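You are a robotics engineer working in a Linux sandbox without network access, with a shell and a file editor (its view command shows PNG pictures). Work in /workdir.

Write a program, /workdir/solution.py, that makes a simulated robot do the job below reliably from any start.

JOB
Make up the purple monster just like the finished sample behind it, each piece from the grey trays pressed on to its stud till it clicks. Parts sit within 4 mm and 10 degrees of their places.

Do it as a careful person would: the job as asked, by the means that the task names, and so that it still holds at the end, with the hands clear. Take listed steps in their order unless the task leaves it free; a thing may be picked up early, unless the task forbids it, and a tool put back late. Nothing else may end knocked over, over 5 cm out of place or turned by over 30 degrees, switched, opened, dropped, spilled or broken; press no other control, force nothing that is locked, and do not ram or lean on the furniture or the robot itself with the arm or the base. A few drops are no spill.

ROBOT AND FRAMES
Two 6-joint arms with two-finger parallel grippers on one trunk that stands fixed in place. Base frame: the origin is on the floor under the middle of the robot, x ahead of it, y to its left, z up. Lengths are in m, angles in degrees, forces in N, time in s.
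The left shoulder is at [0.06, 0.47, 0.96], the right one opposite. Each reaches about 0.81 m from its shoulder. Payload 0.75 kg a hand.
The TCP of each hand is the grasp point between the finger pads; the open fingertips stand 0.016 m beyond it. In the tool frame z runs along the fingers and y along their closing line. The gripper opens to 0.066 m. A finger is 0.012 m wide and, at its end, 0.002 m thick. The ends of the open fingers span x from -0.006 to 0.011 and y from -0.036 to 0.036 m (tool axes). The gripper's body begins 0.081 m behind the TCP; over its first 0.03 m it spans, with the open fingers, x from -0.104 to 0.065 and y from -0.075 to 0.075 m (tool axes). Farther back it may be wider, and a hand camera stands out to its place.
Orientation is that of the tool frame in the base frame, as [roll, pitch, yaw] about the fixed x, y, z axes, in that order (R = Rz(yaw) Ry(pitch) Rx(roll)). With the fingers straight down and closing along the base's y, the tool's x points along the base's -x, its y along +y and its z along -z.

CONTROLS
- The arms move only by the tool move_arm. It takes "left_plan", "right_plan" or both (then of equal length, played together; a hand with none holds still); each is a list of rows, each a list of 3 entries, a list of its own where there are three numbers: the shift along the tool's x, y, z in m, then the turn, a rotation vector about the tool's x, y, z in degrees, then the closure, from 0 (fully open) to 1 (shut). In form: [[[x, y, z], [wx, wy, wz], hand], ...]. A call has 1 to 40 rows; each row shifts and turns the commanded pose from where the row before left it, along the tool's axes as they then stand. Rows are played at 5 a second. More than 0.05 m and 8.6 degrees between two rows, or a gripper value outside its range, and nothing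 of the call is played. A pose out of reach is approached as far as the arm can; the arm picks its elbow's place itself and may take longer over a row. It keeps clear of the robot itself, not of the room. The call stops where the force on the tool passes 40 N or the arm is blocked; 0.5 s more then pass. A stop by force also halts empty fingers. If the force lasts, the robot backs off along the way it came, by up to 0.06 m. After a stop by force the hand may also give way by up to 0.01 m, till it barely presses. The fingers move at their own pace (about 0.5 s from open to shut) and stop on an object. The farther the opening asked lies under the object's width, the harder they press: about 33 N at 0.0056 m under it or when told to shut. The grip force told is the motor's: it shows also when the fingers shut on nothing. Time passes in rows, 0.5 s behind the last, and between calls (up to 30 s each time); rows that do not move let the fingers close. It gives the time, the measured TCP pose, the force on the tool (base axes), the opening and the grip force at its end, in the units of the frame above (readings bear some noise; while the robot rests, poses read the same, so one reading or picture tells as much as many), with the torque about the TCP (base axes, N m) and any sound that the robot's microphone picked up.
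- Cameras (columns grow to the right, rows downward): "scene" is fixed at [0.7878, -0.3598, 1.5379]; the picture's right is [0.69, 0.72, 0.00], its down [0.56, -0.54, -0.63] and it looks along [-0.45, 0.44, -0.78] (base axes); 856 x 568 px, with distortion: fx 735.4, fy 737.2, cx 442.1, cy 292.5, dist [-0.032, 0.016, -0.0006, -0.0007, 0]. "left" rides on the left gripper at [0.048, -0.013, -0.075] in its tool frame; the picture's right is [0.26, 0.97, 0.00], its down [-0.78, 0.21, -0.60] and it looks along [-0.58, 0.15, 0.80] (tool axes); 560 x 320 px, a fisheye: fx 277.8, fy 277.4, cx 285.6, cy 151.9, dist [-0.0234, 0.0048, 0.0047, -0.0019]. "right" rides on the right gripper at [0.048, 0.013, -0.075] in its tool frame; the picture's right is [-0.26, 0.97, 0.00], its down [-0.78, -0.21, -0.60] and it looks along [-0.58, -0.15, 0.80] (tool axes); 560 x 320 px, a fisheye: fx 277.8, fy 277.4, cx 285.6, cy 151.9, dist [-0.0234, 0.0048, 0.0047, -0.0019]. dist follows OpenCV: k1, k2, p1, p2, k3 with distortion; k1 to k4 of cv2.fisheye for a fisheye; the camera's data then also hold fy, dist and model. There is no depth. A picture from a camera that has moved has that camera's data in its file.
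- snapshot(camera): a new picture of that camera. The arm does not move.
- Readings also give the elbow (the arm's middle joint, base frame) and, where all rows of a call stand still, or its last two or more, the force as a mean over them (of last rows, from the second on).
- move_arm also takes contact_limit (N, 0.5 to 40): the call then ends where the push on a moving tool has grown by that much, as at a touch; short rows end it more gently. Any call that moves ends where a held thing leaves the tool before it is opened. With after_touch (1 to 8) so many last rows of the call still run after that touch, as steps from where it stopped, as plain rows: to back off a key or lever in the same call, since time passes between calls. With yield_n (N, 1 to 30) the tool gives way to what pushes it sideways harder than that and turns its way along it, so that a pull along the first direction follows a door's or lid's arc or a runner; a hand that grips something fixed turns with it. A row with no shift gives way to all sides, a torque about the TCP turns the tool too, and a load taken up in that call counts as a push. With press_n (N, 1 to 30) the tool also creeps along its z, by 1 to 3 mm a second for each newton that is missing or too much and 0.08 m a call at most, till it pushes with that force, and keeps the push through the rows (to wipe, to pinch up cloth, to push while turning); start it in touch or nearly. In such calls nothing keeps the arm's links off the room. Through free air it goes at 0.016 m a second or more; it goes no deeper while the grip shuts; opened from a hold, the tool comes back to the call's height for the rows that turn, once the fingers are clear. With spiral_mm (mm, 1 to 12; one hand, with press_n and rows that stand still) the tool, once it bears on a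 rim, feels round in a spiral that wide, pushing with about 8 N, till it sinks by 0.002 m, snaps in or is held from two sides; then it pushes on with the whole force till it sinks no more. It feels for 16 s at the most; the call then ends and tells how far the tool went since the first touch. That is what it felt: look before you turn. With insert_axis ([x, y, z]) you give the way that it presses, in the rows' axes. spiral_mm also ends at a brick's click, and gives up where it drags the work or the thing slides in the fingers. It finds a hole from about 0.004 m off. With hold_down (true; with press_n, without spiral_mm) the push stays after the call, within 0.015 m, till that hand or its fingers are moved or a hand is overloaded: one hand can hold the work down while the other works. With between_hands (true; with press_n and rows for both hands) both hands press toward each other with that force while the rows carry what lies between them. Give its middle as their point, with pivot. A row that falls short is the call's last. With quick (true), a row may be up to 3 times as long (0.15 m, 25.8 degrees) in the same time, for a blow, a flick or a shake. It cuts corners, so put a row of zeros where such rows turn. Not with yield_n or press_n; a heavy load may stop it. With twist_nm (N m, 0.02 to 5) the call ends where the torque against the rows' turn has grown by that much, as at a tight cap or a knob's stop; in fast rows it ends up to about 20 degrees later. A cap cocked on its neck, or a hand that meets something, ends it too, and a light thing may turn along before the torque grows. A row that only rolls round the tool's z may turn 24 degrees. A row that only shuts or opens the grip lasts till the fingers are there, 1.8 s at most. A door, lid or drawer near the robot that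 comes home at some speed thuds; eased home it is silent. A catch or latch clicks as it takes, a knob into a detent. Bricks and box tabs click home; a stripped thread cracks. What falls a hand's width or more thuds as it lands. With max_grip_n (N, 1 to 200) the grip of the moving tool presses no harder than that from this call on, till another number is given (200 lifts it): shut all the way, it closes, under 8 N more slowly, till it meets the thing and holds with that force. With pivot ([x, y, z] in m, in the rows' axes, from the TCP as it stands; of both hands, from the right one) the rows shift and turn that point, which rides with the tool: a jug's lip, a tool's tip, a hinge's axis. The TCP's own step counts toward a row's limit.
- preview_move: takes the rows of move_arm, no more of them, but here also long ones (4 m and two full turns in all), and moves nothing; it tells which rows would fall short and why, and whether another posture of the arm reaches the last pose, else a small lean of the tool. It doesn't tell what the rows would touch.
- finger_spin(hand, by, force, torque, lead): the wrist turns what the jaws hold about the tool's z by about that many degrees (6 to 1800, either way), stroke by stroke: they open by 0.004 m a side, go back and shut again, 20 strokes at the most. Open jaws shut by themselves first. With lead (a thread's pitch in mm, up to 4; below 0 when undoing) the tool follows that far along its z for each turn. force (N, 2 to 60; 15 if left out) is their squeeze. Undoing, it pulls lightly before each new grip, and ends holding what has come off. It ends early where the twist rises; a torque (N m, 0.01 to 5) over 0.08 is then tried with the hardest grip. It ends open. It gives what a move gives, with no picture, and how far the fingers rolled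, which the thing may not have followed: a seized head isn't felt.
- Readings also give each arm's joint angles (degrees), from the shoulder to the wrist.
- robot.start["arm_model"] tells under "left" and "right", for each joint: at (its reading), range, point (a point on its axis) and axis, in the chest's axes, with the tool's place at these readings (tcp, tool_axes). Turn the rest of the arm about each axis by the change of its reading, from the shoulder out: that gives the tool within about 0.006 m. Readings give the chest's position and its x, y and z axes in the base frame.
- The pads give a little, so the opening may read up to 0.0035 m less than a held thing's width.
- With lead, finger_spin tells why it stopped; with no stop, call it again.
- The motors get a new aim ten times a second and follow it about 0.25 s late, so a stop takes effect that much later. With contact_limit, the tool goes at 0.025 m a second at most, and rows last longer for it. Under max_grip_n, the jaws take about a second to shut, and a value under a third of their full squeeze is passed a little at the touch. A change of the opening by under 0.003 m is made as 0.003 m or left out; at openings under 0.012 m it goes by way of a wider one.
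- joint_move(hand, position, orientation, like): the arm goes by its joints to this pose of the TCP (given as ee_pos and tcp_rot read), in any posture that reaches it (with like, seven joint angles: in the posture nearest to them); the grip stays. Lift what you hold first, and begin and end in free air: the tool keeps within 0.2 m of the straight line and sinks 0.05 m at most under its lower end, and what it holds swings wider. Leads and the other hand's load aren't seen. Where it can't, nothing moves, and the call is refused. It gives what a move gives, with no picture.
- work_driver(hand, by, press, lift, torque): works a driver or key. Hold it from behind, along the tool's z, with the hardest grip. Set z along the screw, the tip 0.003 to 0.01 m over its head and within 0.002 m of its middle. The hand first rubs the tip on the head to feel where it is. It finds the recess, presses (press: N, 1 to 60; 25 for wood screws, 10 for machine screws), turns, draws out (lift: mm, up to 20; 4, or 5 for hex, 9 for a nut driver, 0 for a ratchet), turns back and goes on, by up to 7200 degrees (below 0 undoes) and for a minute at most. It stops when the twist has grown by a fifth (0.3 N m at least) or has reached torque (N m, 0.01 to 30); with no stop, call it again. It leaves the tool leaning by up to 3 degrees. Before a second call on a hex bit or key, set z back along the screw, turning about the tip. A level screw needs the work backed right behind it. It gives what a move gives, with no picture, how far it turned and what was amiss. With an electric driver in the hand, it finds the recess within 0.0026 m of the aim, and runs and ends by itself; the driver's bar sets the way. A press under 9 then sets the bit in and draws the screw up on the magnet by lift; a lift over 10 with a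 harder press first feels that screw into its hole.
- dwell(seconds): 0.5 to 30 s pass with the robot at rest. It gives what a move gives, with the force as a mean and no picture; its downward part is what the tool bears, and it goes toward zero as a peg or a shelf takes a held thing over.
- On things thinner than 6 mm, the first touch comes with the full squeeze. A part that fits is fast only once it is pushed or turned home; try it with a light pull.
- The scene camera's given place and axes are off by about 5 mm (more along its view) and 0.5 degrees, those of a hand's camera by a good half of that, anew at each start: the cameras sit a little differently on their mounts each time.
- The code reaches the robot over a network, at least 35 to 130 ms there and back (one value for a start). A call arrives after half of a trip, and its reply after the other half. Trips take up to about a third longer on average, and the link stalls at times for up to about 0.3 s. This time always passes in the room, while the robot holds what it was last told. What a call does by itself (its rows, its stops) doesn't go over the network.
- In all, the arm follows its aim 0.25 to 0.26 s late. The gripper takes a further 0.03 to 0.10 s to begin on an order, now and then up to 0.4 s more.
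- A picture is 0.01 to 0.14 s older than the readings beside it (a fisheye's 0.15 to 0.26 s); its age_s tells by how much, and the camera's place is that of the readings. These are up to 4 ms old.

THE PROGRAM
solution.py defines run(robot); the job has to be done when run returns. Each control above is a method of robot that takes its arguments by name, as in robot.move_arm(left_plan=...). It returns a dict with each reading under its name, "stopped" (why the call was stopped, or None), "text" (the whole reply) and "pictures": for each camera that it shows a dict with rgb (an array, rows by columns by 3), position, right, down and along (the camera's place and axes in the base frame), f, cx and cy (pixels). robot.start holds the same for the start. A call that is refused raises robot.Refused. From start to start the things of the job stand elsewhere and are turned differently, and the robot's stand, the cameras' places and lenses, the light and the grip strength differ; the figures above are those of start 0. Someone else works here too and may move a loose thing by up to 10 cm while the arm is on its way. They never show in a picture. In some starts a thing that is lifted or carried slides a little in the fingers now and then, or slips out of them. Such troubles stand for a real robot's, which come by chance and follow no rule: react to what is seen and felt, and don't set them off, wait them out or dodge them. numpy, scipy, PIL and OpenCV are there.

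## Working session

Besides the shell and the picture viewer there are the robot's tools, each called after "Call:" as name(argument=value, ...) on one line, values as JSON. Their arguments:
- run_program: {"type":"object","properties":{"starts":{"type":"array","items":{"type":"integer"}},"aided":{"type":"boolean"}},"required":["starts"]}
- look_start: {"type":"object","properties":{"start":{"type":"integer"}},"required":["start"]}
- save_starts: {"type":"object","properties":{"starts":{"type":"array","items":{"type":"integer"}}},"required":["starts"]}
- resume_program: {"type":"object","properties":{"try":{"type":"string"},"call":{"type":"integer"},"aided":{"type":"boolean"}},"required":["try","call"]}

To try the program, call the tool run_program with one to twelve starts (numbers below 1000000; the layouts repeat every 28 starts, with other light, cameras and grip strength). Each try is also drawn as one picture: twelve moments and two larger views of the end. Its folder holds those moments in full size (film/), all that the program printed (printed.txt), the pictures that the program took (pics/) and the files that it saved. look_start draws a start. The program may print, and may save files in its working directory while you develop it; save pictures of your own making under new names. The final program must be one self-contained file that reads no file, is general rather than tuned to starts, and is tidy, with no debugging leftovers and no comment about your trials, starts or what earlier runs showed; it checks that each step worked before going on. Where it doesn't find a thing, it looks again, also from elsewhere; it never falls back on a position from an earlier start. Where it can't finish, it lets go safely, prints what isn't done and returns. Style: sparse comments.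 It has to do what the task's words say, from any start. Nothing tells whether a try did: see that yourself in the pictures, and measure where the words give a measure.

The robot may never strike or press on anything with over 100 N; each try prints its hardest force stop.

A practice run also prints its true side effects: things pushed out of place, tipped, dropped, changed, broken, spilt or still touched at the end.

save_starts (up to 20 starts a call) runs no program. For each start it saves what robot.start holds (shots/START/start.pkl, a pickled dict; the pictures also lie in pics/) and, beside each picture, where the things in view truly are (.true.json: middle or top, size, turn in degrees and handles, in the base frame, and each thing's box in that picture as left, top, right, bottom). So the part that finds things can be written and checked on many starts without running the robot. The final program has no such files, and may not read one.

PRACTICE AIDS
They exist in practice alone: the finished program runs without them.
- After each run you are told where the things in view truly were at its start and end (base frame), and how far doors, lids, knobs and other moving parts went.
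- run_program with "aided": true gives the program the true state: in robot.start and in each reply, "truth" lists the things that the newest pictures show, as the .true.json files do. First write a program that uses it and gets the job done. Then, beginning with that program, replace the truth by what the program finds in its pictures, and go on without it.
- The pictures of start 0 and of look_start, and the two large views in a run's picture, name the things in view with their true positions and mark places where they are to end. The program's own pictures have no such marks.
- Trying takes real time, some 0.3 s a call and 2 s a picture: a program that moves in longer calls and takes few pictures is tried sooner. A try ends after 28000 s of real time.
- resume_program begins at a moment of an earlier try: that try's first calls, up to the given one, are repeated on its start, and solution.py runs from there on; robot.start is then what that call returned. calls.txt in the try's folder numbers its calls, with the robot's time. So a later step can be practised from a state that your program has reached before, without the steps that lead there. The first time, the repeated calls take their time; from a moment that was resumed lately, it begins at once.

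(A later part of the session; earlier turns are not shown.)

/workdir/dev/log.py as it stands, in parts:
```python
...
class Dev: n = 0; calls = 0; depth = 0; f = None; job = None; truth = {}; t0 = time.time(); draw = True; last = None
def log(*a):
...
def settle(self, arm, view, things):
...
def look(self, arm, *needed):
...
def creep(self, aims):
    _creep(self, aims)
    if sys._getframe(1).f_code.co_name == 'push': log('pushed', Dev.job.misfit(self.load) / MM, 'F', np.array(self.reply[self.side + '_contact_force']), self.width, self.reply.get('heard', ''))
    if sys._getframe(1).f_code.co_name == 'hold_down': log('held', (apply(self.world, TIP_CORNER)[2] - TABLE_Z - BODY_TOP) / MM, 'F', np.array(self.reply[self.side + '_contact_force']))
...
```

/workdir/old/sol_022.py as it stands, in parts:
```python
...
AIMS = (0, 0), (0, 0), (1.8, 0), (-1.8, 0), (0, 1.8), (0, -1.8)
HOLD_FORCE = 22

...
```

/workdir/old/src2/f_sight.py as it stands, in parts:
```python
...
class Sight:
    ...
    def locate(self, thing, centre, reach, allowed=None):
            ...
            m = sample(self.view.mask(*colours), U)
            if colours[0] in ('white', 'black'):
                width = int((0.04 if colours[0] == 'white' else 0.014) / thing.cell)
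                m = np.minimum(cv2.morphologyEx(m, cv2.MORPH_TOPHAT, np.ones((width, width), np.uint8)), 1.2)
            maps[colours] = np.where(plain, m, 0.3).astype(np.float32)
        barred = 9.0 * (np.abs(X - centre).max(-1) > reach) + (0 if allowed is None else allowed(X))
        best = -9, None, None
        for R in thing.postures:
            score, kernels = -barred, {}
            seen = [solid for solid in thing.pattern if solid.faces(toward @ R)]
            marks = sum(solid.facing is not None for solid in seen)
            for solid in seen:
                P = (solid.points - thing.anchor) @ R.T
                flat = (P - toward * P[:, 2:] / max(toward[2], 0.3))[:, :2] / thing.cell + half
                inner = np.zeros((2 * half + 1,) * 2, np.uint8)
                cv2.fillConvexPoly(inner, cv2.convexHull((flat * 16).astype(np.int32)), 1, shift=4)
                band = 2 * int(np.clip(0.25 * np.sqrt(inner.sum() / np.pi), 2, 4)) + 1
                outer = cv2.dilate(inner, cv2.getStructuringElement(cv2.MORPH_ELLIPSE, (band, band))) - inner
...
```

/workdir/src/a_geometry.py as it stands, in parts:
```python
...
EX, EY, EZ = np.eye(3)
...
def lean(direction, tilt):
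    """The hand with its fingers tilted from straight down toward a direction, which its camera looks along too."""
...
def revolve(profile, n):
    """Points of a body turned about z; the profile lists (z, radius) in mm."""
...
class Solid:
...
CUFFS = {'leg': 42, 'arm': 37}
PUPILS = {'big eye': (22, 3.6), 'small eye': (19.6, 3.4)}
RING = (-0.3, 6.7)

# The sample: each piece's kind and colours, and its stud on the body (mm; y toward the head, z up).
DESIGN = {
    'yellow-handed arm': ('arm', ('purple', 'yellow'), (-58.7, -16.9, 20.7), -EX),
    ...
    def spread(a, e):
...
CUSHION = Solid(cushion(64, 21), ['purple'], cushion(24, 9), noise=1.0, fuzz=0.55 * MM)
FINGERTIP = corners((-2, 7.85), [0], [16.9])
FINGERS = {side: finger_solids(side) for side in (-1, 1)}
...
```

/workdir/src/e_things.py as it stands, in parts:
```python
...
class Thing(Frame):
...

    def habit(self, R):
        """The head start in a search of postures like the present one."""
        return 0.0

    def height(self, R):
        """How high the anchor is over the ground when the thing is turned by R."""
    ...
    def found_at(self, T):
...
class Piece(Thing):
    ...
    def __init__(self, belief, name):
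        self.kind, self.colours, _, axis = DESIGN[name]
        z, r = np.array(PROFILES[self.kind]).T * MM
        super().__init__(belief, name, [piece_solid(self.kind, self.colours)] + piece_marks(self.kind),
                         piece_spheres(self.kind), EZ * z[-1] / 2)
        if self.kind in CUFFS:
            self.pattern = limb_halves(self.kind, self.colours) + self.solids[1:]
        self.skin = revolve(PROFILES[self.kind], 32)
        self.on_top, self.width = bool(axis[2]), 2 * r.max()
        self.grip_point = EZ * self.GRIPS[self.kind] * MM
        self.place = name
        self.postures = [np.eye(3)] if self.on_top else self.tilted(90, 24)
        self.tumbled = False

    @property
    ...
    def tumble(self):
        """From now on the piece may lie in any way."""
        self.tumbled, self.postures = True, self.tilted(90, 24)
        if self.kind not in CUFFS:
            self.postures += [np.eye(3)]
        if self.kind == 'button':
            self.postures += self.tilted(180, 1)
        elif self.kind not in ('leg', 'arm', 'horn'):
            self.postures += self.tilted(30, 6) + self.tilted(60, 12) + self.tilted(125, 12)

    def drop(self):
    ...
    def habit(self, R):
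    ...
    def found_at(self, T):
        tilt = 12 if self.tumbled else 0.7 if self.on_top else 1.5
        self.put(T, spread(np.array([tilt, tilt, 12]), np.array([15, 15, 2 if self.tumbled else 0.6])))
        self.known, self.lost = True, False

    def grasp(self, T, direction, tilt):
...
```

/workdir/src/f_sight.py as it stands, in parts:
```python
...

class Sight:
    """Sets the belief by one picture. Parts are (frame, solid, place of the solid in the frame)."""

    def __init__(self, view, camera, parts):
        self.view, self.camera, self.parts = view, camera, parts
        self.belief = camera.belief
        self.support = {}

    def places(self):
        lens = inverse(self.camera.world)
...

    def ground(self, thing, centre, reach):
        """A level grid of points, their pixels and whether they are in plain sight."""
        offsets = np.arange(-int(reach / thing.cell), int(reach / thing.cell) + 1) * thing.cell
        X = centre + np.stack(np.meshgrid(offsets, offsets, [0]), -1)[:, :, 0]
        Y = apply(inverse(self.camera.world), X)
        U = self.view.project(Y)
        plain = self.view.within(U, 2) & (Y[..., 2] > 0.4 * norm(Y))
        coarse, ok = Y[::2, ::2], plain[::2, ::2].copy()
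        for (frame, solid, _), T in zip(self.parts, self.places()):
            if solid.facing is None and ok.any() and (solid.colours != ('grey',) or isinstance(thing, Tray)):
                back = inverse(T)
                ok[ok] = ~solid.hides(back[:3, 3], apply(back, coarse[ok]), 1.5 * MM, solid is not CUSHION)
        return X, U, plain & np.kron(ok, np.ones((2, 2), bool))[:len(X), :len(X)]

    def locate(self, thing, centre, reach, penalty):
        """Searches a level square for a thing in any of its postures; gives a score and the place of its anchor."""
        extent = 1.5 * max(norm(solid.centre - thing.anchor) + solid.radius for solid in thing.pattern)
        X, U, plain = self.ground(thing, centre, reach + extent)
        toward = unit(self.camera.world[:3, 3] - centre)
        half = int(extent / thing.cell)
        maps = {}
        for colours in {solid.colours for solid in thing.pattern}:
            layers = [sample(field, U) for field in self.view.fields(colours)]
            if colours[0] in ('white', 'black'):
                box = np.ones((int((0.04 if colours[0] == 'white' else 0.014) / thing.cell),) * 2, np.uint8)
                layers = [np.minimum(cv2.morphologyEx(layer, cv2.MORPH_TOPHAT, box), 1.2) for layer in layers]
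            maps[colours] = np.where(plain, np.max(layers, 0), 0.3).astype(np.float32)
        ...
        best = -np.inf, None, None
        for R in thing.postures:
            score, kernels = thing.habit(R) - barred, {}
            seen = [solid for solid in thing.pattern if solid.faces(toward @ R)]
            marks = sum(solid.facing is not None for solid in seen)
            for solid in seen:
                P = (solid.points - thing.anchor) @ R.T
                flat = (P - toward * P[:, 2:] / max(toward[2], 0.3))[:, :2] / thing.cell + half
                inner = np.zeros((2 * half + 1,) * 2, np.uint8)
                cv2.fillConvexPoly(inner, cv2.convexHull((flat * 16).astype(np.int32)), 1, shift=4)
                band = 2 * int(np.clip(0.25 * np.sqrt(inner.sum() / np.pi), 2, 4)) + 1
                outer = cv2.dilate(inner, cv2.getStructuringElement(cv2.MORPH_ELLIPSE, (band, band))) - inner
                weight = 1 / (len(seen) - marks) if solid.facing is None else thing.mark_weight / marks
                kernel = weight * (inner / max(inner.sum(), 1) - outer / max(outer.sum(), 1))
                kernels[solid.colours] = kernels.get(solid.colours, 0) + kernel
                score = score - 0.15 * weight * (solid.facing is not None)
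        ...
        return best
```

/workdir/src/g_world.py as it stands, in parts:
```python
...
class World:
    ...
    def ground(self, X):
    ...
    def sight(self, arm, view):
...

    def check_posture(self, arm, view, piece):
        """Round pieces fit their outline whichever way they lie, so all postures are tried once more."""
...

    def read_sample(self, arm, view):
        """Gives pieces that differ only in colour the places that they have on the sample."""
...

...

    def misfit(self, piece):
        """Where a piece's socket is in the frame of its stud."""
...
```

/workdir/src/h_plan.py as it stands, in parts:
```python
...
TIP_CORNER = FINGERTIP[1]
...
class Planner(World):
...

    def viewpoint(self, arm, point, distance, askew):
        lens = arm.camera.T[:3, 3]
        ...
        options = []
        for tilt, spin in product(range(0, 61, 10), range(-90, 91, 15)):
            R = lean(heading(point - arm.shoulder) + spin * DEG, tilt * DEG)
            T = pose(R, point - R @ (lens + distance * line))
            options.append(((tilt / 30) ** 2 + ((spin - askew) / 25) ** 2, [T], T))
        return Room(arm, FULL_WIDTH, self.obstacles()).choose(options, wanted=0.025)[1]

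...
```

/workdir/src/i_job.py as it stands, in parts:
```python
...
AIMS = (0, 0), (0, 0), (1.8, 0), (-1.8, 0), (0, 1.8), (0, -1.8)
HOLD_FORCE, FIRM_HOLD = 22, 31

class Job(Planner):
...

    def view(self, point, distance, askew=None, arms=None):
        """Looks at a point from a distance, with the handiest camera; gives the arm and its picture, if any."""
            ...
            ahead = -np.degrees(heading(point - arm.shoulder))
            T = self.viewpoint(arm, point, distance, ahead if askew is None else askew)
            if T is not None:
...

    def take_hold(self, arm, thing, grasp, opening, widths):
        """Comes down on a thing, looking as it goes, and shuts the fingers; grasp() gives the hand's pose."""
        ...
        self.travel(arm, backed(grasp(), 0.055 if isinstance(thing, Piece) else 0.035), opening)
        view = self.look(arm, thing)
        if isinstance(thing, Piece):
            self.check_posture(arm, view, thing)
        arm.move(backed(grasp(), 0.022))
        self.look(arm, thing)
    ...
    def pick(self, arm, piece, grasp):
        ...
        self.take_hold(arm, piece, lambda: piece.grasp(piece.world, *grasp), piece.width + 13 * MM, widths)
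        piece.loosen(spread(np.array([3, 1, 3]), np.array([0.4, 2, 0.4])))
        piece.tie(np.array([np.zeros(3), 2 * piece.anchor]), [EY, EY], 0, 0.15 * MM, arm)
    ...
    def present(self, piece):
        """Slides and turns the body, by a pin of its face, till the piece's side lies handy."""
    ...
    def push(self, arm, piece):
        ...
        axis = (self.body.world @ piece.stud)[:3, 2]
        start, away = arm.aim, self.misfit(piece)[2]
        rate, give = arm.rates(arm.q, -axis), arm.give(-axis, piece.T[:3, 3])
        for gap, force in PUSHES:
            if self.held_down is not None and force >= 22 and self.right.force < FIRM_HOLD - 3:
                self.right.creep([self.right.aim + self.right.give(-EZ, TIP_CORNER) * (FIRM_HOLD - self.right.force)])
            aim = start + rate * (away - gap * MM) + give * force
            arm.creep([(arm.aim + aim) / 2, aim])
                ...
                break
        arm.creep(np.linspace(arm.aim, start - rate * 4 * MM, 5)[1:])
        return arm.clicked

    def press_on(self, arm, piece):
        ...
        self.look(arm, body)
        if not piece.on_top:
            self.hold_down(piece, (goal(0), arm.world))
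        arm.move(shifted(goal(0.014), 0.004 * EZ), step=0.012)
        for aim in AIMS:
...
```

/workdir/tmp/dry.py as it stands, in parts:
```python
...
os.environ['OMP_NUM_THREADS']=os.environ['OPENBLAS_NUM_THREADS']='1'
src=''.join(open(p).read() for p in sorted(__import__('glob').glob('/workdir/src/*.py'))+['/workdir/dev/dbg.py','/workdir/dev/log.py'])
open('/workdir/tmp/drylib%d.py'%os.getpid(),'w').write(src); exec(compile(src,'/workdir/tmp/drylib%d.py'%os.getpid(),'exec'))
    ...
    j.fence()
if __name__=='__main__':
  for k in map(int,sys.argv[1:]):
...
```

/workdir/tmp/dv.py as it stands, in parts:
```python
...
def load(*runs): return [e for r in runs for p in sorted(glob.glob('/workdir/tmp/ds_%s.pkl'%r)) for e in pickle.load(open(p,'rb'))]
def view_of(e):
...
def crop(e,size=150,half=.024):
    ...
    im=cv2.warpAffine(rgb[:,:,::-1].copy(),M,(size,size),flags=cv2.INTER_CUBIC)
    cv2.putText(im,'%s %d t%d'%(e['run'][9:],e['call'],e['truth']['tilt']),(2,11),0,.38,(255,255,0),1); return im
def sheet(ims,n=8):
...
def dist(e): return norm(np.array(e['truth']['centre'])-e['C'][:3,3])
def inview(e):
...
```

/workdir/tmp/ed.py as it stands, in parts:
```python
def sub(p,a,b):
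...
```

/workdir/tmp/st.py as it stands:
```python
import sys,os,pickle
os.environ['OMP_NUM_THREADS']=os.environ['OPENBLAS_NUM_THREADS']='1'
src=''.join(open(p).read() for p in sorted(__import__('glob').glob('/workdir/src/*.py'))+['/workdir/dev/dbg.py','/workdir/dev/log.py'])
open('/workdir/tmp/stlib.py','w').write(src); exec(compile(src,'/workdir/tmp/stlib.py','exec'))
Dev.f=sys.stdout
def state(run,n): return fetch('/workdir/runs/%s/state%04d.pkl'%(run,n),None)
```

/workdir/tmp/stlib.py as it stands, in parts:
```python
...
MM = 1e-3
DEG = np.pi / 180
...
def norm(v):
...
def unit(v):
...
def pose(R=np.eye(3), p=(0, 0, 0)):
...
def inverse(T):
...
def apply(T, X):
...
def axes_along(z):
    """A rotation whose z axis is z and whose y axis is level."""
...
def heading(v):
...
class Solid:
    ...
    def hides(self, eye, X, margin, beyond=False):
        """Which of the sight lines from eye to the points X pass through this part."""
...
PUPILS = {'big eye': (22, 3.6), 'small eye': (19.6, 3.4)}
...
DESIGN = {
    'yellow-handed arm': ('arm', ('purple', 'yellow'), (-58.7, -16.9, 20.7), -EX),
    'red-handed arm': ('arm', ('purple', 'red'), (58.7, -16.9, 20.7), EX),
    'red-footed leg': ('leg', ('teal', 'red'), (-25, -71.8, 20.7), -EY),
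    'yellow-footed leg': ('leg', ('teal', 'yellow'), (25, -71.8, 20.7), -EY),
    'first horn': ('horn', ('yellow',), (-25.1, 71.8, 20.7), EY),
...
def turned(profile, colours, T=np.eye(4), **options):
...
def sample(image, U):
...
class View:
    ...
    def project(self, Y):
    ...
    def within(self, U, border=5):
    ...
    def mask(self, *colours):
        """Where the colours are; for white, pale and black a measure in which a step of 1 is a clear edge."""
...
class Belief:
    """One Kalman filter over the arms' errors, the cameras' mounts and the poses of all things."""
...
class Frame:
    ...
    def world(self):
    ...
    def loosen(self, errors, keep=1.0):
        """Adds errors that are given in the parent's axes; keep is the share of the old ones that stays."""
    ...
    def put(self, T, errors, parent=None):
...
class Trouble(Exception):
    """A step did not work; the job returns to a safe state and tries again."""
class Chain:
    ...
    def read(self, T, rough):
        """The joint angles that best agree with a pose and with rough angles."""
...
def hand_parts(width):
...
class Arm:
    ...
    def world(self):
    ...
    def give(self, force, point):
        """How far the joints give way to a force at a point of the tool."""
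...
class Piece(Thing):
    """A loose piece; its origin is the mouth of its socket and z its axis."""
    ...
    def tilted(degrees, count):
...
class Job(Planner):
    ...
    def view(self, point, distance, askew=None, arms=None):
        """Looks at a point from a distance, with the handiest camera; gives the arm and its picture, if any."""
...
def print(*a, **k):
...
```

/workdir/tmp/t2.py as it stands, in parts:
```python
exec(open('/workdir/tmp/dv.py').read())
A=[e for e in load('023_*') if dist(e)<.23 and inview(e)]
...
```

View /workdir/tmp/z.png

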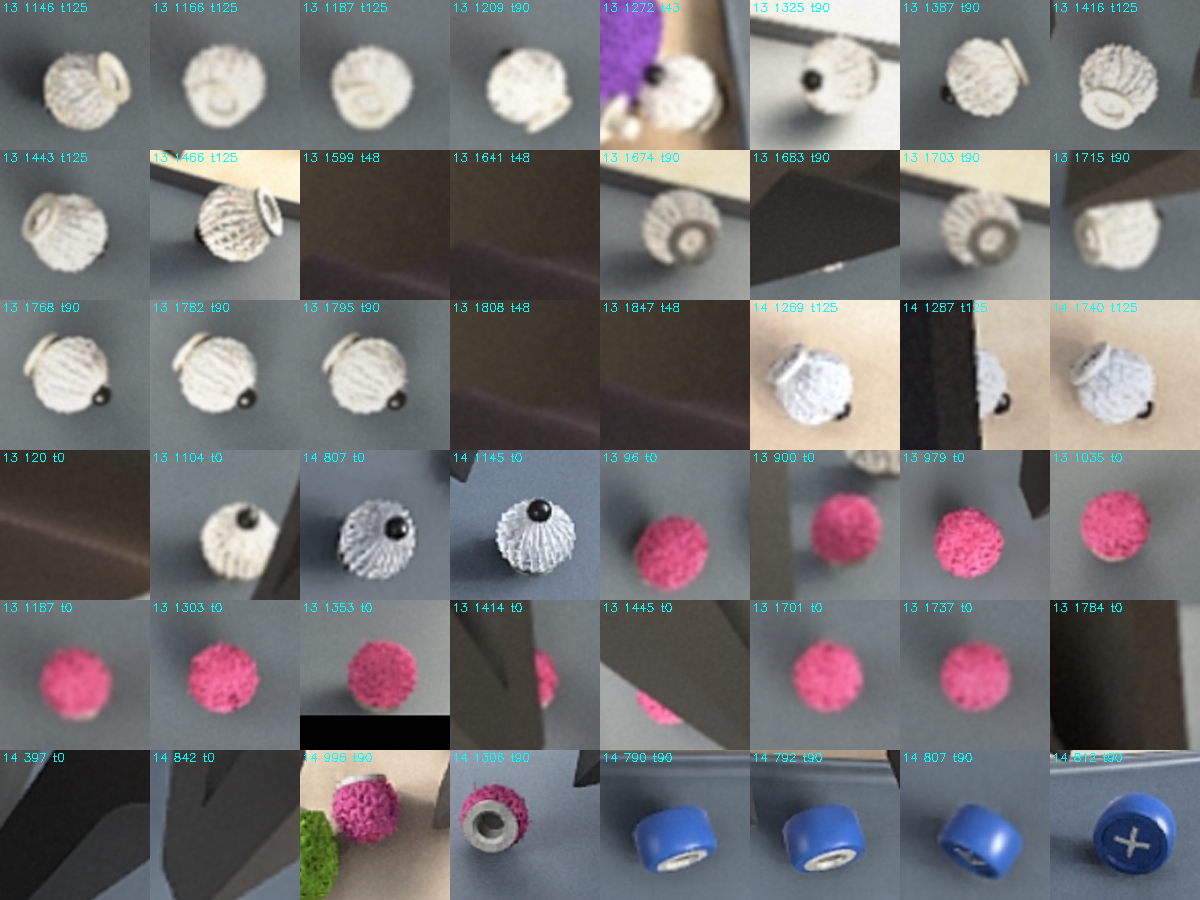

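```bash
cd /workdir/tmp; cat > t3.py <<'E'
exec(open('/workdir/tmp/dv.py').read())
CELL=0.5*MM
def compare(view,C,piece,middle,postures,blockers,reach=.006,show=False):
    lens=inverse(C); centre=apply(lens,middle); A=axes_along(unit(centre))
    half,span=int((piece.solids[0].radius+3*MM)/CELL),int(reach/CELL)
    offsets=np.arange(-half-span,half+span+1)*CELL
    grid=np.stack(np.meshgrid(offsets,offsets),-1)
    Y=centre+grid@A[:,:2].T; U=view.project(Y)
    plain=view.within(U,2).ravel()
    for solid,T in blockers:
        back=inverse(lens@T); plain[plain]=~solid.hides(back[:3,3],apply(back,Y.reshape(-1,3)[plain]),2*MM)
    plain=plain.reshape(U.shape[:2])
    if piece.kind in PUPILS:
        r=norm(grid)/(piece.width/2)
        layers=[sample(f,U) for f in view.fields(('white',))]
        out=[]
        for L in layers:
            if (plain&(r<.7)).sum()<20 or (plain&(r>1.4)).sum()<20: out.append((0,L*0)); continue
            a,b=np.median(L[plain&(r<.7)]),np.median(L[plain&(r>1.4)]); out.append((a-b,np.clip((L-(a+b)/2)/max(a-b,.5)*2,-1,1)))
        main=max(out,key=first_item)[1]*.5
        K=sample(view.mask('black'),U); dark=np.clip(cv2.morphologyEx(K,cv2.MORPH_TOPHAT,np.ones((25,25),np.uint8))-.6,-.6,.6)/.6*1.5
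        fields=[main,dark]
    else:
        main=2*sample(view.mask(*piece.colours),U)-1; fields=[main,-main*0]
    fields=[(f*plain).astype(np.float32) for f in fields]
    scores=[];best=-9e9,None
    for R in postures:
        Rc=A.T@lens[:3,:3]@R
        def stamp(solid):
            P=(solid.points-piece.anchor)@Rc.T; flat=P[:,:2]/(1+P[:,2:]/norm(centre))/CELL+half
            return cv2.fillConvexPoly(np.zeros((2*half+1,)*2,np.float32),cv2.convexHull((flat*16).astype(np.int32)),1,shift=4)
        body,ring=stamp(piece.solids[0]),stamp(RINGS)
        if piece.kind in PUPILS:
            pupil=stamp(piece.solids[2])*(1 if Rc[2,2]<.15 else 1-body); body=np.maximum(body,ring)*(1-pupil)
            S=cv2.matchTemplate(fields[0],body,cv2.TM_CCORR)+cv2.matchTemplate(fields[1],pupil,cv2.TM_CCORR); T=body-pupil
        else:
            T=body*(1-ring*(Rc[2,2]>-.1)); S=cv2.matchTemplate(fields[0],T,cv2.TM_CCORR)
        scores.append(S.max()*CELL**2/MM**2)
        if scores[-1]>best[0]: best=scores[-1],T,np.unravel_index(S.argmax(),S.shape)
    if show:
        im=(sample(view.rgb,U)[:,:,::-1]*255*(.4+.6*plain[...,None])).astype(np.uint8); im=cv2.resize(im,None,fx=2,fy=2)
        T=np.zeros(U.shape[:2],np.float32); y,x=best[2]; T[y:y+2*half+1,x:x+2*half+1]=best[1]; T=cv2.resize(T,None,fx=2,fy=2)
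        for m,col in ((T>.5,(0,0,255)),(T<-.5,(255,0,0))): cv2.drawContours(im,cv2.findContours(m.astype(np.uint8),cv2.RETR_LIST,cv2.CHAIN_APPROX_NONE)[0],-1,col,1)
        return np.array(scores),cv2.resize(im,(150,150),interpolation=cv2.INTER_AREA)
    return np.array(scores)
RINGS=turned([(-.3,6.7),(1.2,6.7)],['white'])
b=Belief(); P={DESIGN[n][0]:Piece(b,n) for n in DESIGN}
def post(kind): return [np.eye(3)]+Piece.tilted(90,24)+(Piece.tilted(125,24)+Piece.tilted(45,12) if kind in PUPILS else [])+(Piece.tilted(180,1) if kind=='button' else [])
def run1(e):
    v,_=view_of(e); p=P[e['kind']]; ps=post(e['kind'])
    s,im=compare(v,e['C'],p,np.array(e['truth']['centre']),ps,[(sol,e['hand']@pose(p=o)) for sol,o in hand_parts(e['width'])],show=True)
    ax=np.array([R[:,2] for R in ps]); k=s.argmax(); other=s[ax@ax[k]<.75].max(); tilt=np.degrees(np.arccos(ax[:,2]))
    right=s[np.abs(tilt-e['truth']['tilt'])<12].max()
    cv2.putText(im,'%s %d t%d'%(e['run'][9:],e['call'],e['truth']['tilt']),(2,11),0,.38,(255,255,0),1)
    cv2.putText(im,'t%d h%d m%.0f l%.0f /%.0f'%(round(tilt[k]),heading(ax[k])/DEG,s[k]-other,s[k]-right,s[k]),(2,145),0,.38,(0,255,255),1)
    return s,im
def some(L,n): return [L[int(k)] for k in np.linspace(0,len(L)-1,min(n,len(L)))]
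def free(e):
    back=inverse(e['hand']); X=apply(back,e['truth']['centre'])[None]; eye=apply(back,e['C'][:3,3])
    return not any(s.hides(eye-o,X-o,6*MM)[0] for s,o in hand_parts(e['width']))
if __name__=='__main__':
    A=[e for e in load('023_*','024_start5') if dist(e)<.23 and inview(e) and free(e)]
    D=[]
    for kind,n0,n1 in eval(sys.argv[1]):
        D+=some([e for e in A if e['kind']==kind and e['truth']['tilt']<5],n0)+some([e for e in A if e['kind']==kind and e['truth']['tilt']>5],n1)
    t=time.time(); sheet([run1(e)[1] for e in D]); print((time.time()-t)/len(D))
E
python t3.py "[('ear',8,22),('nose',10,4),('button',1,3)]"
```

```text
0.03497298061847687
```

View /workdir/tmp/z.png

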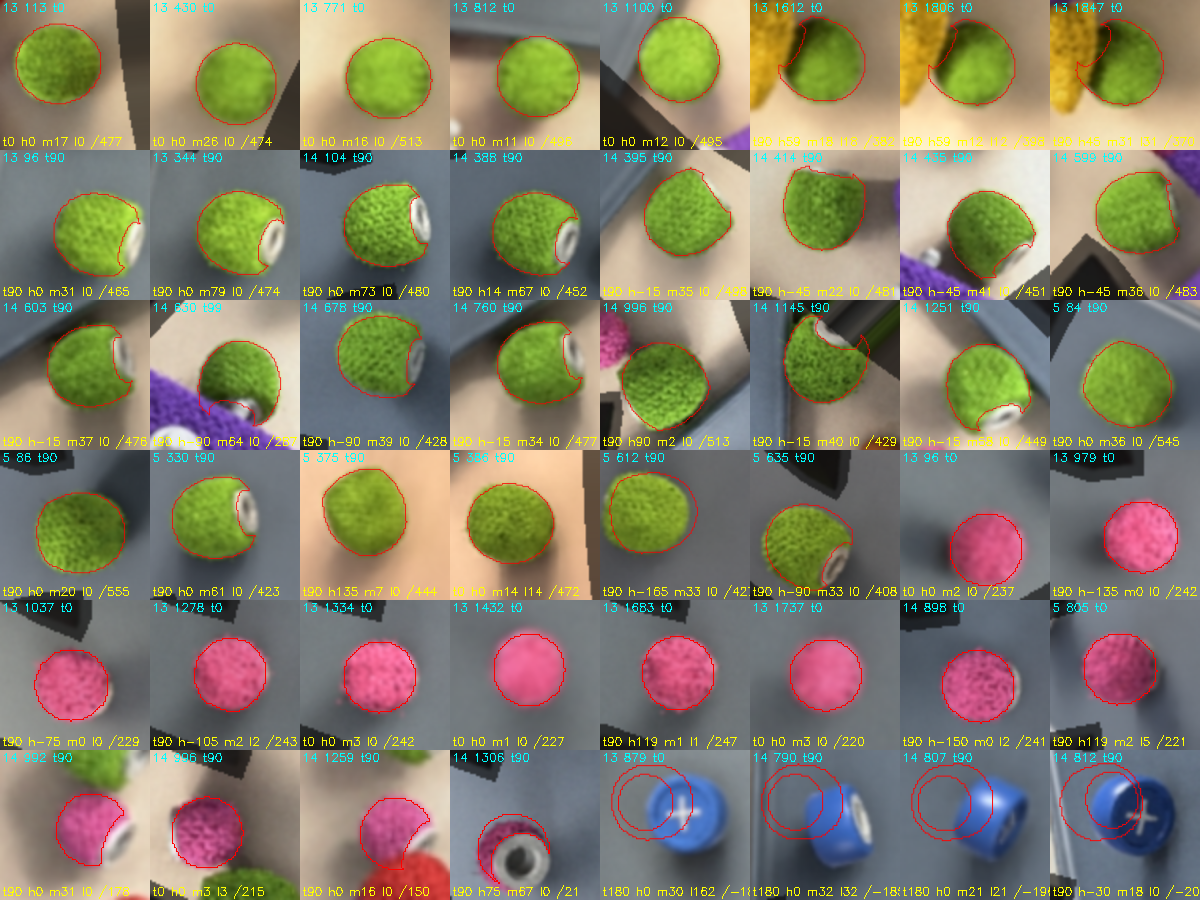

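```bash
cd /workdir/tmp; python t3.py "[('small eye',12,30),('big eye',6,0)]"
```

```text
0.08759544293085735
```

View /workdir/tmp/z.png

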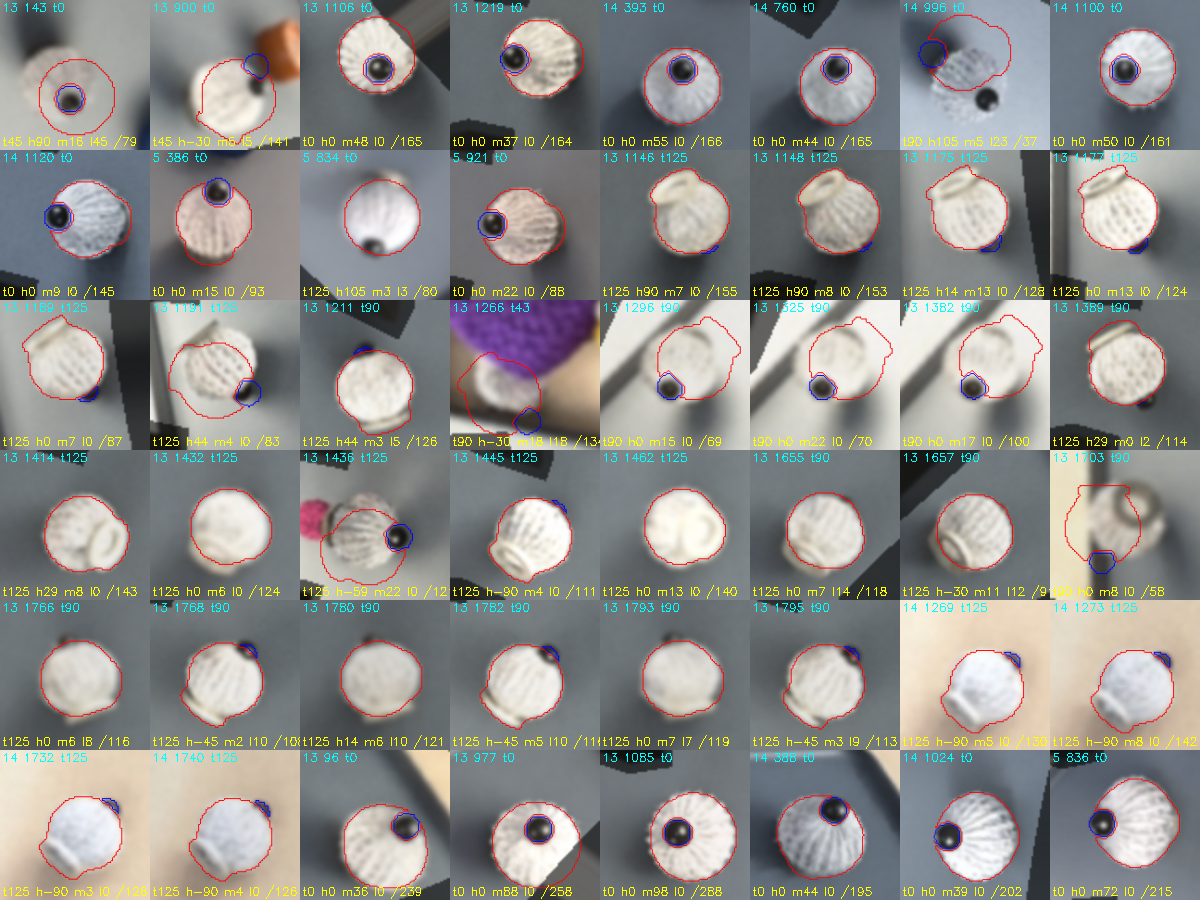

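```bash
cd /workdir/tmp; python sm.py 023_start15 | cut -c1-200 | head -42; python sm.py 023_start14 | grep -E "ear|nose|eye" | cut -c1-200 | head -30
```

```text
== 023_start15
24 red-handed arm False: drag Lpick14 !!the held thing left the tool(51)
54 red-handed arm True: FIND red-handed arm Lpick18 down
74 red-handed arm True: Lpick24 |4.2 2.6 2.5 2.3 2.2 2.0 0.7S 
112 second ear False: Lpick32 !!the held thing left the tool(126)
128 second ear True: FIND second ear !!the second ear was not found(191)
193 second ear True: FIND second ear !!the second ear was not found(257)
259 second ear True: FIND second ear !!the second ear was not found(323)
325 first horn False: drag Lpick122 HEARD thud(350) !!the held thing left the tool(352)
355 first horn True: FIND first horn !!the first horn was not found(418)
420 first horn True: FIND first horn !!the first horn was not found(484)
486 first horn True: FIND first horn !!the first horn was not found(550)
552 second horn False: !!there is no room to work on the body(552)
554 second horn True: !!there is no room to work on the body(556)
558 second horn True: !!there is no room to work on the body(560)
562 second horn True: !!there is no room to work on the body(564)
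566 yellow-handed arm False: drag Lpick215 !!the held thing left the tool(591)
594 yellow-handed arm True: FIND yellow-handed arm Lpick219 |6.5 2.4 1.9 1.7 1.2 0.6 -1.4S 
634 first ear False: Rpick227 down !!the held thing left the tool(648)
651 first ear True: FIND first ear drag LOST231[second small eye] LOST231[second small eye] LOST232[second small eye] Lpick234 down
683 first ear True: Lpick240 LOST241[first small eye] down
703 first ear True: Lpick246 down
723 first ear True: Lpick252 down
742 first ear True: Lpick258 down
761 first ear True: Lpick264 down
780 first ear True: Lpick270 down
801 red-footed leg False: drag drag drag drag drag !!the body does not come to lie right(861)
863 red-footed leg True: drag drag drag drag drag !!the body does not come to lie right(928)
930 red-footed leg True: drag drag drag drag drag !!the body does not come to lie right(994)
996 red-footed leg True: drag drag drag drag drag HEARD thud(1053) !!the body does not come to lie right(1058)
1060 yellow-footed leg False: drag drag drag drag drag !!the body does not come to lie right(1121)
1123 yellow-footed leg True: drag drag drag drag drag !!the body does not come to lie right(1185)
1187 yellow-footed leg True: drag drag drag drag drag !!the body does not come to lie right(1249)
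1251 yellow-footed leg True: drag drag drag drag drag !!the body does not come to lie right(1313)
1315 inspect:
1319 second ear False: FIND second ear !!the second ear was not found(1382)
1384 second ear True: FIND second ear !!the second ear was not found(1448)
1450 second ear True: FIND second ear !!the second ear was not found(1514)
1516 second ear True: FIND second ear !!the second ear was not found(1580)
1582 first horn False: FIND first horn !!the first horn was not found(1646)
1648 first horn True: FIND first horn !!the first horn was not found(1712)
1714 first horn True: FIND first horn !!the first horn was not found(1778)
24 yellow-handed arm False: drag LOST13[second small eye] Lpick14 !!the held thing left the tool(55)
99 first ear False: Rpick27 LOST27[second ear] down !!the held thing left the tool(114)
117 first ear True: FIND first ear !!no hand can take the first ear(119)
121 first ear True: !!no hand can take the first ear(123)
125 first ear True: !!no hand can take the first ear(127)
129 first horn False: drag LOST33[second small eye] Lpick36 !!the held thing left the tool(157)
385 second ear False: Rpick92 !!the second ear lies otherwise than thought(388)
391 second ear True: Rpick94 down !!the held thing left the tool(406)
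409 second ear True: FIND second ear Lpick98 !!the second ear lies otherwise than thought(414)
417 second ear True: drag LOST100[second small eye] !!no hand can take the second ear(431)
582 first ear False: drag !!no hand can take the first ear(594)
596 first ear True: !!no hand can take the first ear(599)
601 first ear True: !!no hand can take the first ear(603)
605 first ear True: !!no hand can take the first ear(607)
609 second ear False: drag LOST143[second ear] !!no hand can take the second ear(624)
626 second ear True: FIND second ear drag LOST148[second small eye] drag Lpick152 LOST153[second ear] down
674 second ear True: Lpick158 |6.0 5.8 5.4 11.9  |6.3 5.5 5.1 4.2 0.0 -0.8 -1.7S 
732 first ear False: drag !!no hand can take the first ear(747)
749 first ear True: !!no hand can take the first ear(752)
754 first ear True: !!no hand can take the first ear(756)
758 first ear True: !!no hand can take the first ear(760)
805 blue button True: Lpick189 LOST192[second small eye] |3.3 0.3S 
893 nose False: Rpick208 !!the held thing left the tool(909)
911 nose True: FIND nose !!the nose was not found(974)
976 nose True: FIND nose !!no hand can take the nose(988)
990 nose True: Lpick246 LOST246[first small eye] !!the fingers missed the nose(1000)
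1003 big eye False: Rpick248 !!the held thing left the tool(1017)
1020 big eye True: FIND big eye Rpick252 |2.9 0.8 0.0S 
1057 first small eye False: FIND first small eye Rpick262 down !!the held thing left the tool(1074)
1077 first small eye True: FIND first small eye Rpick266 down
```

```bash
cd /workdir/tmp; cat slides.py; for s in 1 5 16 17 18 19 20 21 22 23 24 25; do python slides.py 024_start$s 2>&1 | cut -c1-170 | head -6; done | head -50
```

```text
import re,glob,sys,numpy as np
for d in sorted(glob.glob('/workdir/runs/'+sys.argv[1]+'*')):
    first=False; out=[]
    for L in open(d+'/log.txt'):
        if ' pick ' in L: first=True
        m=re.search(r'(\d+) +look (\d+).*held \[(.*?)\] ([\d.]+)',L)
        if m:
            v=np.array(m[3].split(),float)
            if np.linalg.norm(v)>(3 if first else 1.3) or float(m[4])>(12 if first else 6): out.append('%s%s:%s %s'%(m[2],'F'*first,v.round(1),m[4]))
            first=False
    print(d[-7:],'; '.join(out)[:500])
_start1 145:[-1.9 -0.4 -0.5] 19.0; 154:[-0.2  0.   0.8] 10.7; 164:[-1.2 -0.1 -0.4] 7.6
start16 
start17 
start18 
start19 
_start5 124:[-1.2 -0.   0.8] 1.6; 160:[ 1.1 -0.   1.4] 1.5
start16 
start17 
start18 
start19 
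start20 
start21 
start22 
start23 
start24 
start25 
```

```bash
cd /workdir/tmp; cp -r ../src ../old/src3; cat > e.py <<'E'
from ed import sub
# --- things
sub('src/e_things.py','''    def habit(self, R):
        """The head start in a search of postures like the present one."""
        return 0.0

''','')
sub('src/e_things.py','''    def habit(self, R):
        return 0.05 * (self.known and R[:, 2] @ self.world[:3, 2] > 0.9)

''','')
sub('src/e_things.py','''        self.tumbled = False
''','''        self.tumbled = self.studied = False
''')
sub('src/e_things.py','''        self.tumbled, self.postures = True, self.tilted(90, 24)
        if self.kind not in CUFFS:
            self.postures += [np.eye(3)]
        if self.kind == 'button':
            self.postures += self.tilted(180, 1)
        elif self.kind not in ('leg', 'arm', 'horn'):
            self.postures += self.tilted(30, 6) + self.tilted(60, 12) + self.tilted(125, 12)
''','''        self.tumbled, self.studied = True, False
        self.postures = [R for tilt in RESTING_TILTS[self.kind] for R in self.tilted(tilt, 24 if tilt % 180 else 1)]
''')
sub('src/e_things.py','''        tilt = 12 if self.tumbled else 0.7 if self.on_top else 1.5
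        self.put(T, spread(np.array([tilt, tilt, 12]), np.array([15, 15, 2 if self.tumbled else 0.6])))
        self.known, self.lost = True, False
''','''        tilt = 5 if self.tumbled else 0.7 if self.on_top else 1.5
        self.put(T, spread(np.array([tilt, tilt, 12]), np.array([15, 15, 3 if self.tumbled else 0.6])))
        self.known, self.lost, self.studied = True, False, False

    def turned_to(self, R):
        return pose(R, self.middle - R @ self.anchor)
''')
sub('src/a_geometry.py','''RING = (-0.3, 6.7)
''','''RING = (-0.3, 6.7)
RESTING_TILTS = {'leg': [90], 'arm': [90], 'horn': [90, 0], 'ear': [90, 0], 'nose': [90, 0], 'button': [90, 0, 180],
                 'big eye': [90, 0, 45, 125], 'small eye': [90, 0, 45, 125]}
''')
sub('src/a_geometry.py','''FINGERTIP = corners''','''COLLAR = revolve([RING, (RING[0] + 1.5, RING[1])], 24)
FINGERTIP = corners''')
# --- sight
sub('src/f_sight.py','''            score, kernels = thing.habit(R) - barred, {}
''','''            score, kernels = -barred, {}
''')
sub('src/f_sight.py','''                P = (solid.points - thing.anchor) @ R.T
                flat = (P - toward * P[:, 2:] / max(toward[2], 0.3))[:, :2] / thing.cell + half
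                inner = np.zeros((2 * half + 1,) * 2, np.uint8)
                cv2.fillConvexPoly(inner, cv2.convexHull((flat * 16).astype(np.int32)), 1, shift=4)
''','''                P = (solid.points - thing.anchor) @ R.T
                inner = stamp((P - toward * P[:, 2:] / max(toward[2], 0.3)) / thing.cell, half)
''')
sub('src/f_sight.py','''        plain = self.view.within(U, 2) & (Y[..., 2] > 0.4 * norm(Y))
        coarse, ok = Y[::2, ::2], plain[::2, ::2].copy()
        for (frame, solid, _), T in zip(self.parts, self.places()):
            if solid.facing is None and ok.any() and (solid.colours != ('grey',) or isinstance(thing, Tray)):
                back = inverse(T)
                ok[ok] = ~solid.hides(back[:3, 3], apply(back, coarse[ok]), 1.5 * MM, solid is not CUSHION)
        return X, U, plain & np.kron(ok, np.ones((2, 2), bool))[:len(X), :len(X)]
''','''        plain = self.view.within(U, 2) & (Y[..., 2] > 0.4 * norm(Y))
        coarse, ok = Y[::2, ::2], plain[::2, ::2].copy()
        for (frame, solid, _), T in zip(self.parts, self.places()):
            beneath = solid.colours == ('grey',) and not isinstance(thing, Tray)
            if frame is not thing and solid.facing is None and not beneath and ok.any():
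                back = inverse(T)
                ok[ok] = ~solid.hides(back[:3, 3], apply(back, coarse[ok]), 1.5 * MM, solid is not CUSHION)
        return U, plain & np.kron(ok, np.ones((2, 2), bool))[:len(X), :len(X)]
''')
sub('src/f_sight.py','''    def ground(self, thing, centre, reach):
        """A level grid of points, their pixels and whether they are in plain sight."""
        offsets = np.arange(-int(reach / thing.cell), int(reach / thing.cell) + 1) * thing.cell
        X = centre + np.stack(np.meshgrid(offsets, offsets, [0]), -1)[:, :, 0]
        Y = apply''','''    def pixels(self, thing, X):
        """The pixels of a square grid of points, and where nothing else would hide the thing."""
        Y = apply''')
sub('src/f_sight.py','''        X, U, plain = self.ground(thing, centre, reach + extent)
''','''        X = centre + square(reach + extent, thing.cell)
        U, plain = self.pixels(thing, X)
''')
sub('src/f_sight.py','''class Sight:
''','''def square(reach, cell):
    offsets = np.arange(-int(reach / cell), int(reach / cell) + 1) * cell
    return np.stack(np.meshgrid(offsets, offsets, [0]), -1)[:, :, 0]


def stamp(P, half):
    """The filled outline of points, in a square of cells around the origin."""
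    outline = cv2.convexHull(((P[:, :2] + half) * 16).astype(np.int32))
    return cv2.fillConvexPoly(np.zeros((2 * half + 1,) * 2, np.float32), outline, 1, shift=4)


class Sight:
''')
sub('src/f_sight.py','''                kernel = weight * (inner / max(inner.sum(), 1) - outer / max(outer.sum(), 1))
''','''                kernel = weight * (inner / max(inner.sum(), 1) - outer / max(outer.sum(), 1))
''')
open('/workdir/src/f_sight.py','a').write('''
    def compare(self, piece):
        """For each posture of a piece, the area (mm2) by which the picture shows its colour and its pupil there."""
        cell, sight_line = 0.5 * MM, piece.middle - self.camera.world[:3, 3]
        A, half = axes_along(unit(sight_line)), int(piece.solids[0].radius / cell) + 6
        grid = square((half + 6) * cell, cell)
        U, plain = self.pixels(piece, piece.middle + grid @ A.T)
        inner, outer = plain & (norm(grid) < 0.35 * piece.width), plain & (norm(grid) > 0.7 * piece.width)
        if min(inner.sum(), outer.sum()) < 100:
            return np.zeros(len(piece.postures))
        layer = max((sample(field, U) for field in self.view.fields(piece.colours)),
                    key=lambda layer: np.median(layer[inner]) - np.median(layer[outer]))
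        colour, dark = 2 * layer - 1, 0 * layer
        if piece.kind in PUPILS:
            on, off = np.median(layer[inner]), np.median(layer[outer])
            colour = np.clip((layer - (on + off) / 2) / max(on - off, 0.5), -0.5, 0.5)
            dark = cv2.morphologyEx(sample(self.view.mask('black'), U), cv2.MORPH_TOPHAT, np.ones((25, 25), np.uint8))
            dark = np.clip(2.5 * dark - 1.5, -1.5, 1.5)
        scores = []
        for R in piece.postures:
            shapes = [(X - piece.anchor) @ R.T @ A for X in (piece.skin, COLLAR, piece.solids[-1].points)]
            wool, collar, pupil = (stamp(P / (1 + P[:, 2:] / norm(sight_line)) / cell, half) for P in shapes)
            away = R[:, 2] @ A[:, 2]
            if piece.kind in PUPILS:
                pupil *= 1 - wool * (away > 0.15)
                wool = np.maximum(wool, collar) * (1 - pupil)
            else:
                wool *= 1 - collar * (away > -0.1)
            fit = sum(cv2.matchTemplate(np.float32(field * plain), shape, cv2.TM_CCORR)
                      for field, shape in ((colour, wool), (dark, pupil)))
            scores.append(fit.max() * (cell / MM) ** 2)
        return np.array(scores)
''')
# --- world
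s=open('/workdir/src/g_world.py').read(); a=s.index('    def check_posture'); b=s.index('    def read_sample'); open('/workdir/src/g_world.py','w').write(s[:a]+s[b:])
# --- plan
sub('src/h_plan.py','''    def viewpoint(self, arm, point, distance, askew):''','''    def viewpoint(self, arm, point, distance, askew, incline):''')
sub('src/h_plan.py','''range(-90, 91, 15)):
            R = lean(heading(point - arm.shoulder) + spin''','''range(-150, 151, 15)):
            R = lean(heading(point - arm.shoulder) + spin''')
sub('src/h_plan.py','''((tilt / 30) ** 2 + ((spin - askew) / 25) ** 2, [T], T)''','''(((tilt - incline) / 30) ** 2 + ((spin - askew) / 25) ** 2, [T], T)''')
# --- job
sub('src/i_job.py','''def view(self, point, distance, askew=None, arms=None):''','''def view(self, point, distance, askew=None, arms=None, incline=0):''')
sub('src/i_job.py','''ahead if askew is None else askew)''','''ahead if askew is None else askew, incline)''')
sub('src/i_job.py','''        view = self.look(arm, thing)
        if isinstance(thing, Piece):
            self.check_posture(arm, view, thing)
''','''        self.look(arm, thing)
''')
sub('src/i_job.py','''    def take_hold(self''','''    def study(self, piece):
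        """A round piece looks alike in many postures, so it is viewed from several sides till one stands out."""
        if piece.studied or piece.kind in CUFFS or len(piece.postures) == 1 or (piece.kind, piece.tumbled) == ('horn', False):
            return
        axes, scores = np.array(piece.postures)[:, :, 2], 0
        for k, askew in enumerate((0, 110, -110, 55, -55)):
            arm, view = self.view(piece.middle, 0.15, askew, incline=20)
            if piece.lost or view is None:
                raise Trouble(f'the {piece.name} was lost from sight')
            scores = scores + self.sight(arm, view).compare(piece)
            best = scores.argmax()
            if k and scores[best] - scores[axes @ axes[best] < 0.8].max() > 2 * piece.width / MM:
                break
        piece.found_at(piece.turned_to(piece.postures[best]))
        self.settle(arm, view, [piece])
        piece.studied = True

    def take_hold(self''')
sub('src/i_job.py','''        piece.loosen(spread(np.array([3, 1, 3])''','''        piece.studied = False
        piece.loosen(spread(np.array([3, 1, 3])''')
sub('src/i_job.py','''        if not piece.on_top:
            self.present(piece)
''','''        self.study(piece)
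        if not piece.on_top:
            self.present(piece)
            self.study(piece)
''')
sub('src/i_job.py','''HOLD_FORCE, FIRM_HOLD = 22, 31''','''HOLD_FORCE = 22''')
sub('src/i_job.py','''        start, away = arm.aim, self.misfit(piece)[2]
''','''        start, hold, away = arm.aim, self.right.aim, self.misfit(piece)[2]
''')
sub('src/i_job.py','''            if self.held_down is not None and force >= 22 and self.right.force < FIRM_HOLD - 3:
                self.right.creep([self.right.aim + self.right.give(-EZ, TIP_CORNER) * (FIRM_HOLD - self.right.force)])
''','''            if self.held_down is not None and force > 12:
                # The table alone bears only so much; the holding hand pushes back.
                self.right.creep([hold + self.right.give(axis, TIP_CORNER) * 0.6 * (force - 9)])
''')
sub('src/i_job.py','''        arm.creep(np.linspace(arm.aim, start - rate * 4 * MM, 5)[1:])
''','''        if self.held_down is not None:
            self.right.creep([hold])
        arm.creep(np.linspace(arm.aim, start - rate * 4 * MM, 5)[1:])
''')
sub('dev/log.py','''if sys._getframe(1).f_code.co_name == 'push': log('pushed', Dev.job.misfit(self.load) / MM, 'F', np.array(self.reply[self.side + '_contact_force']), self.width, self.reply.get('heard', ''))''',
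'''if sys._getframe(1).f_code.co_name == 'push' and self.load: log('pushed', Dev.job.misfit(self.load) / MM, 'F', np.array(self.reply[self.side + '_contact_force']), np.array(self.reply[self.other.side + '_contact_force']), self.reply.get('heard', ''))''')
E
python e.py; cat ed.py; grep -n "habit\|check_posture\|FIRM" ../src/*.py dry.py; cat dry.py
```

```text
def sub(p,a,b):
    p='/workdir/'+p; s=open(p).read(); assert s.count(a)==1,(p,a,s.count(a)); open(p,'w').write(s.replace(a,b))
dry.py:16:Arm.follow=follow; Arm.play=play; Arm.arrive=arrive; Arm.creep=lambda s,a:None; Arm.jump=lambda s,q:setattr(s,'in_step',True); World.look=World.check_posture=lambda s,arm,*n:None
import sys,os,pickle
os.environ['OMP_NUM_THREADS']=os.environ['OPENBLAS_NUM_THREADS']='1'
src=''.join(open(p).read() for p in sorted(__import__('glob').glob('/workdir/src/*.py'))+['/workdir/dev/dbg.py','/workdir/dev/log.py'])
open('/workdir/tmp/drylib%d.py'%os.getpid(),'w').write(src); exec(compile(src,'/workdir/tmp/drylib%d.py'%os.getpid(),'exec'))
class Fake:
    def __init__(s,k): s.start=pickle.load(open(f'/workdir/shots/{k}/start.pkl','rb'))
def follow(s,path,opening=None):
    s.q=s.aim=path[-1]; s.parked=False; Dev.calls+=1
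    if opening is not None: s.width=opening
def play(s,aims,opening=None,still=0):
    Dev.calls+=1
    if opening==0:
        p=min([p for p in Dev.job.pieces if not p.fixed],key=lambda p:norm(p.middle-s.world[:3,3])); s.width=p.width-.0013 if norm(p.middle-s.world[:3,3])<.03 else .005
    elif opening is not None: s.width=opening
def arrive(s,T,*a,**k): s.q=s.aim=s.reach(T); Dev.calls+=2; return 0
Arm.follow=follow; Arm.play=play; Arm.arrive=arrive; Arm.creep=lambda s,a:None; Arm.jump=lambda s,q:setattr(s,'in_step',True); World.look=World.check_posture=lambda s,arm,*n:None
def push(s,arm,piece): log('push at',show(arm.world),np.degrees(arm.q).round()); arm.clicked=True; return True
Job.push=push
_lg=Job.let_go; rng=np.random.default_rng(0)
def let_go(s,arm):
    t=arm.load; _lg(s,arm)
    if t is s.body: t.T=t.T@pose(turn(EZ*rng.normal()*2.5*DEG),np.r_[rng.normal(size=2)*.002,0])
Job.let_go=let_go
def load(j,k):
    T=pickle.load(open(f'/workdir/tmp/lay{k}.pkl','rb')); get=lambda n:[t for t in T if n in t['name'] and t['centre'][2]<.79]
    def flat(t,c,yaw): t.found_at(pose(turn(EZ*yaw*DEG),[c[0],c[1],TABLE_Z]))
    b=get('monster body')[0]; flat(j.body,b['centre'],b['yaw']); s=[t for t in T if 'finished' in t['name']]
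    flat(j.sample,*((s[0]['centre'],s[0]['yaw']+90) if s else (np.array(b['centre'])+[.15,0,0],0)))
    used=set()
    for p in j.pieces:
        c=[t for t in get(p.name if p.kind in CUFFS else 'monster belly button' if p.kind=='button' else 'monster '+p.kind) if tuple(np.round(t['centre'],2)) not in used][0]; used.add(tuple(np.round(c['centre'],2)))
        R=turn(EZ*c['yaw']*DEG)@turn(-EX*c['tilt']*DEG); 
        if p.kind=='horn' and R[1,2]>-.5: R=turn(EZ*(c['yaw']+180)*DEG)@turn(EY*90*DEG)
        p.found_at(p.resting(R,np.r_[c['centre'][:2],TRAY_Z]))
    leg=get('leg')[0]; yaw=leg['yaw']; c=np.mean([t['centre'] for t in get('-footed')+get('-handed')],0)+level((yaw+90)*DEG)*.03; flat(j.trays[0],c,yaw)
    ft=get('face tray'); flat(j.trays[1],*((ft[0]['centre'],ft[0]['yaw']) if ft else (np.mean([p.middle for p in j.pieces if p.on_top or p.kind=='ear'],0),get('monster nose')[0]['yaw'])))
    j.fence()
if __name__=='__main__':
  for k in map(int,sys.argv[1:]):
    Dev.f=open(f'/workdir/tmp/dry{k}.txt','w'); Dev.calls=0; t0=time.time(); j=Job(Fake(k)); load(j,k); j.survey=lambda:None; j.inspect=lambda:[]
    import io,contextlib,collections; out=io.StringIO()
    try:
        with contextlib.redirect_stdout(out): j.work()
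    except Exception: traceback.print_exc()
    Dev.f.flush(); L=open(f'/workdir/tmp/dry{k}.txt').read()
    print(k,'left over',[p.name for p in j.pieces if not p.fixed],'drags',L.count('handle'),'relays',L.count('set_down'),'right',L.count('press_on right'),'%.0fs'%(time.time()-t0),dict(collections.Counter(l.split(None,1)[1].strip()[:60] for l in L.splitlines() if 'TROUBLE' in l or 'Traceback' in l)),flush=True)
import atexit; atexit.register(os.remove,"/workdir/tmp/drylib%d.py"%os.getpid())
```

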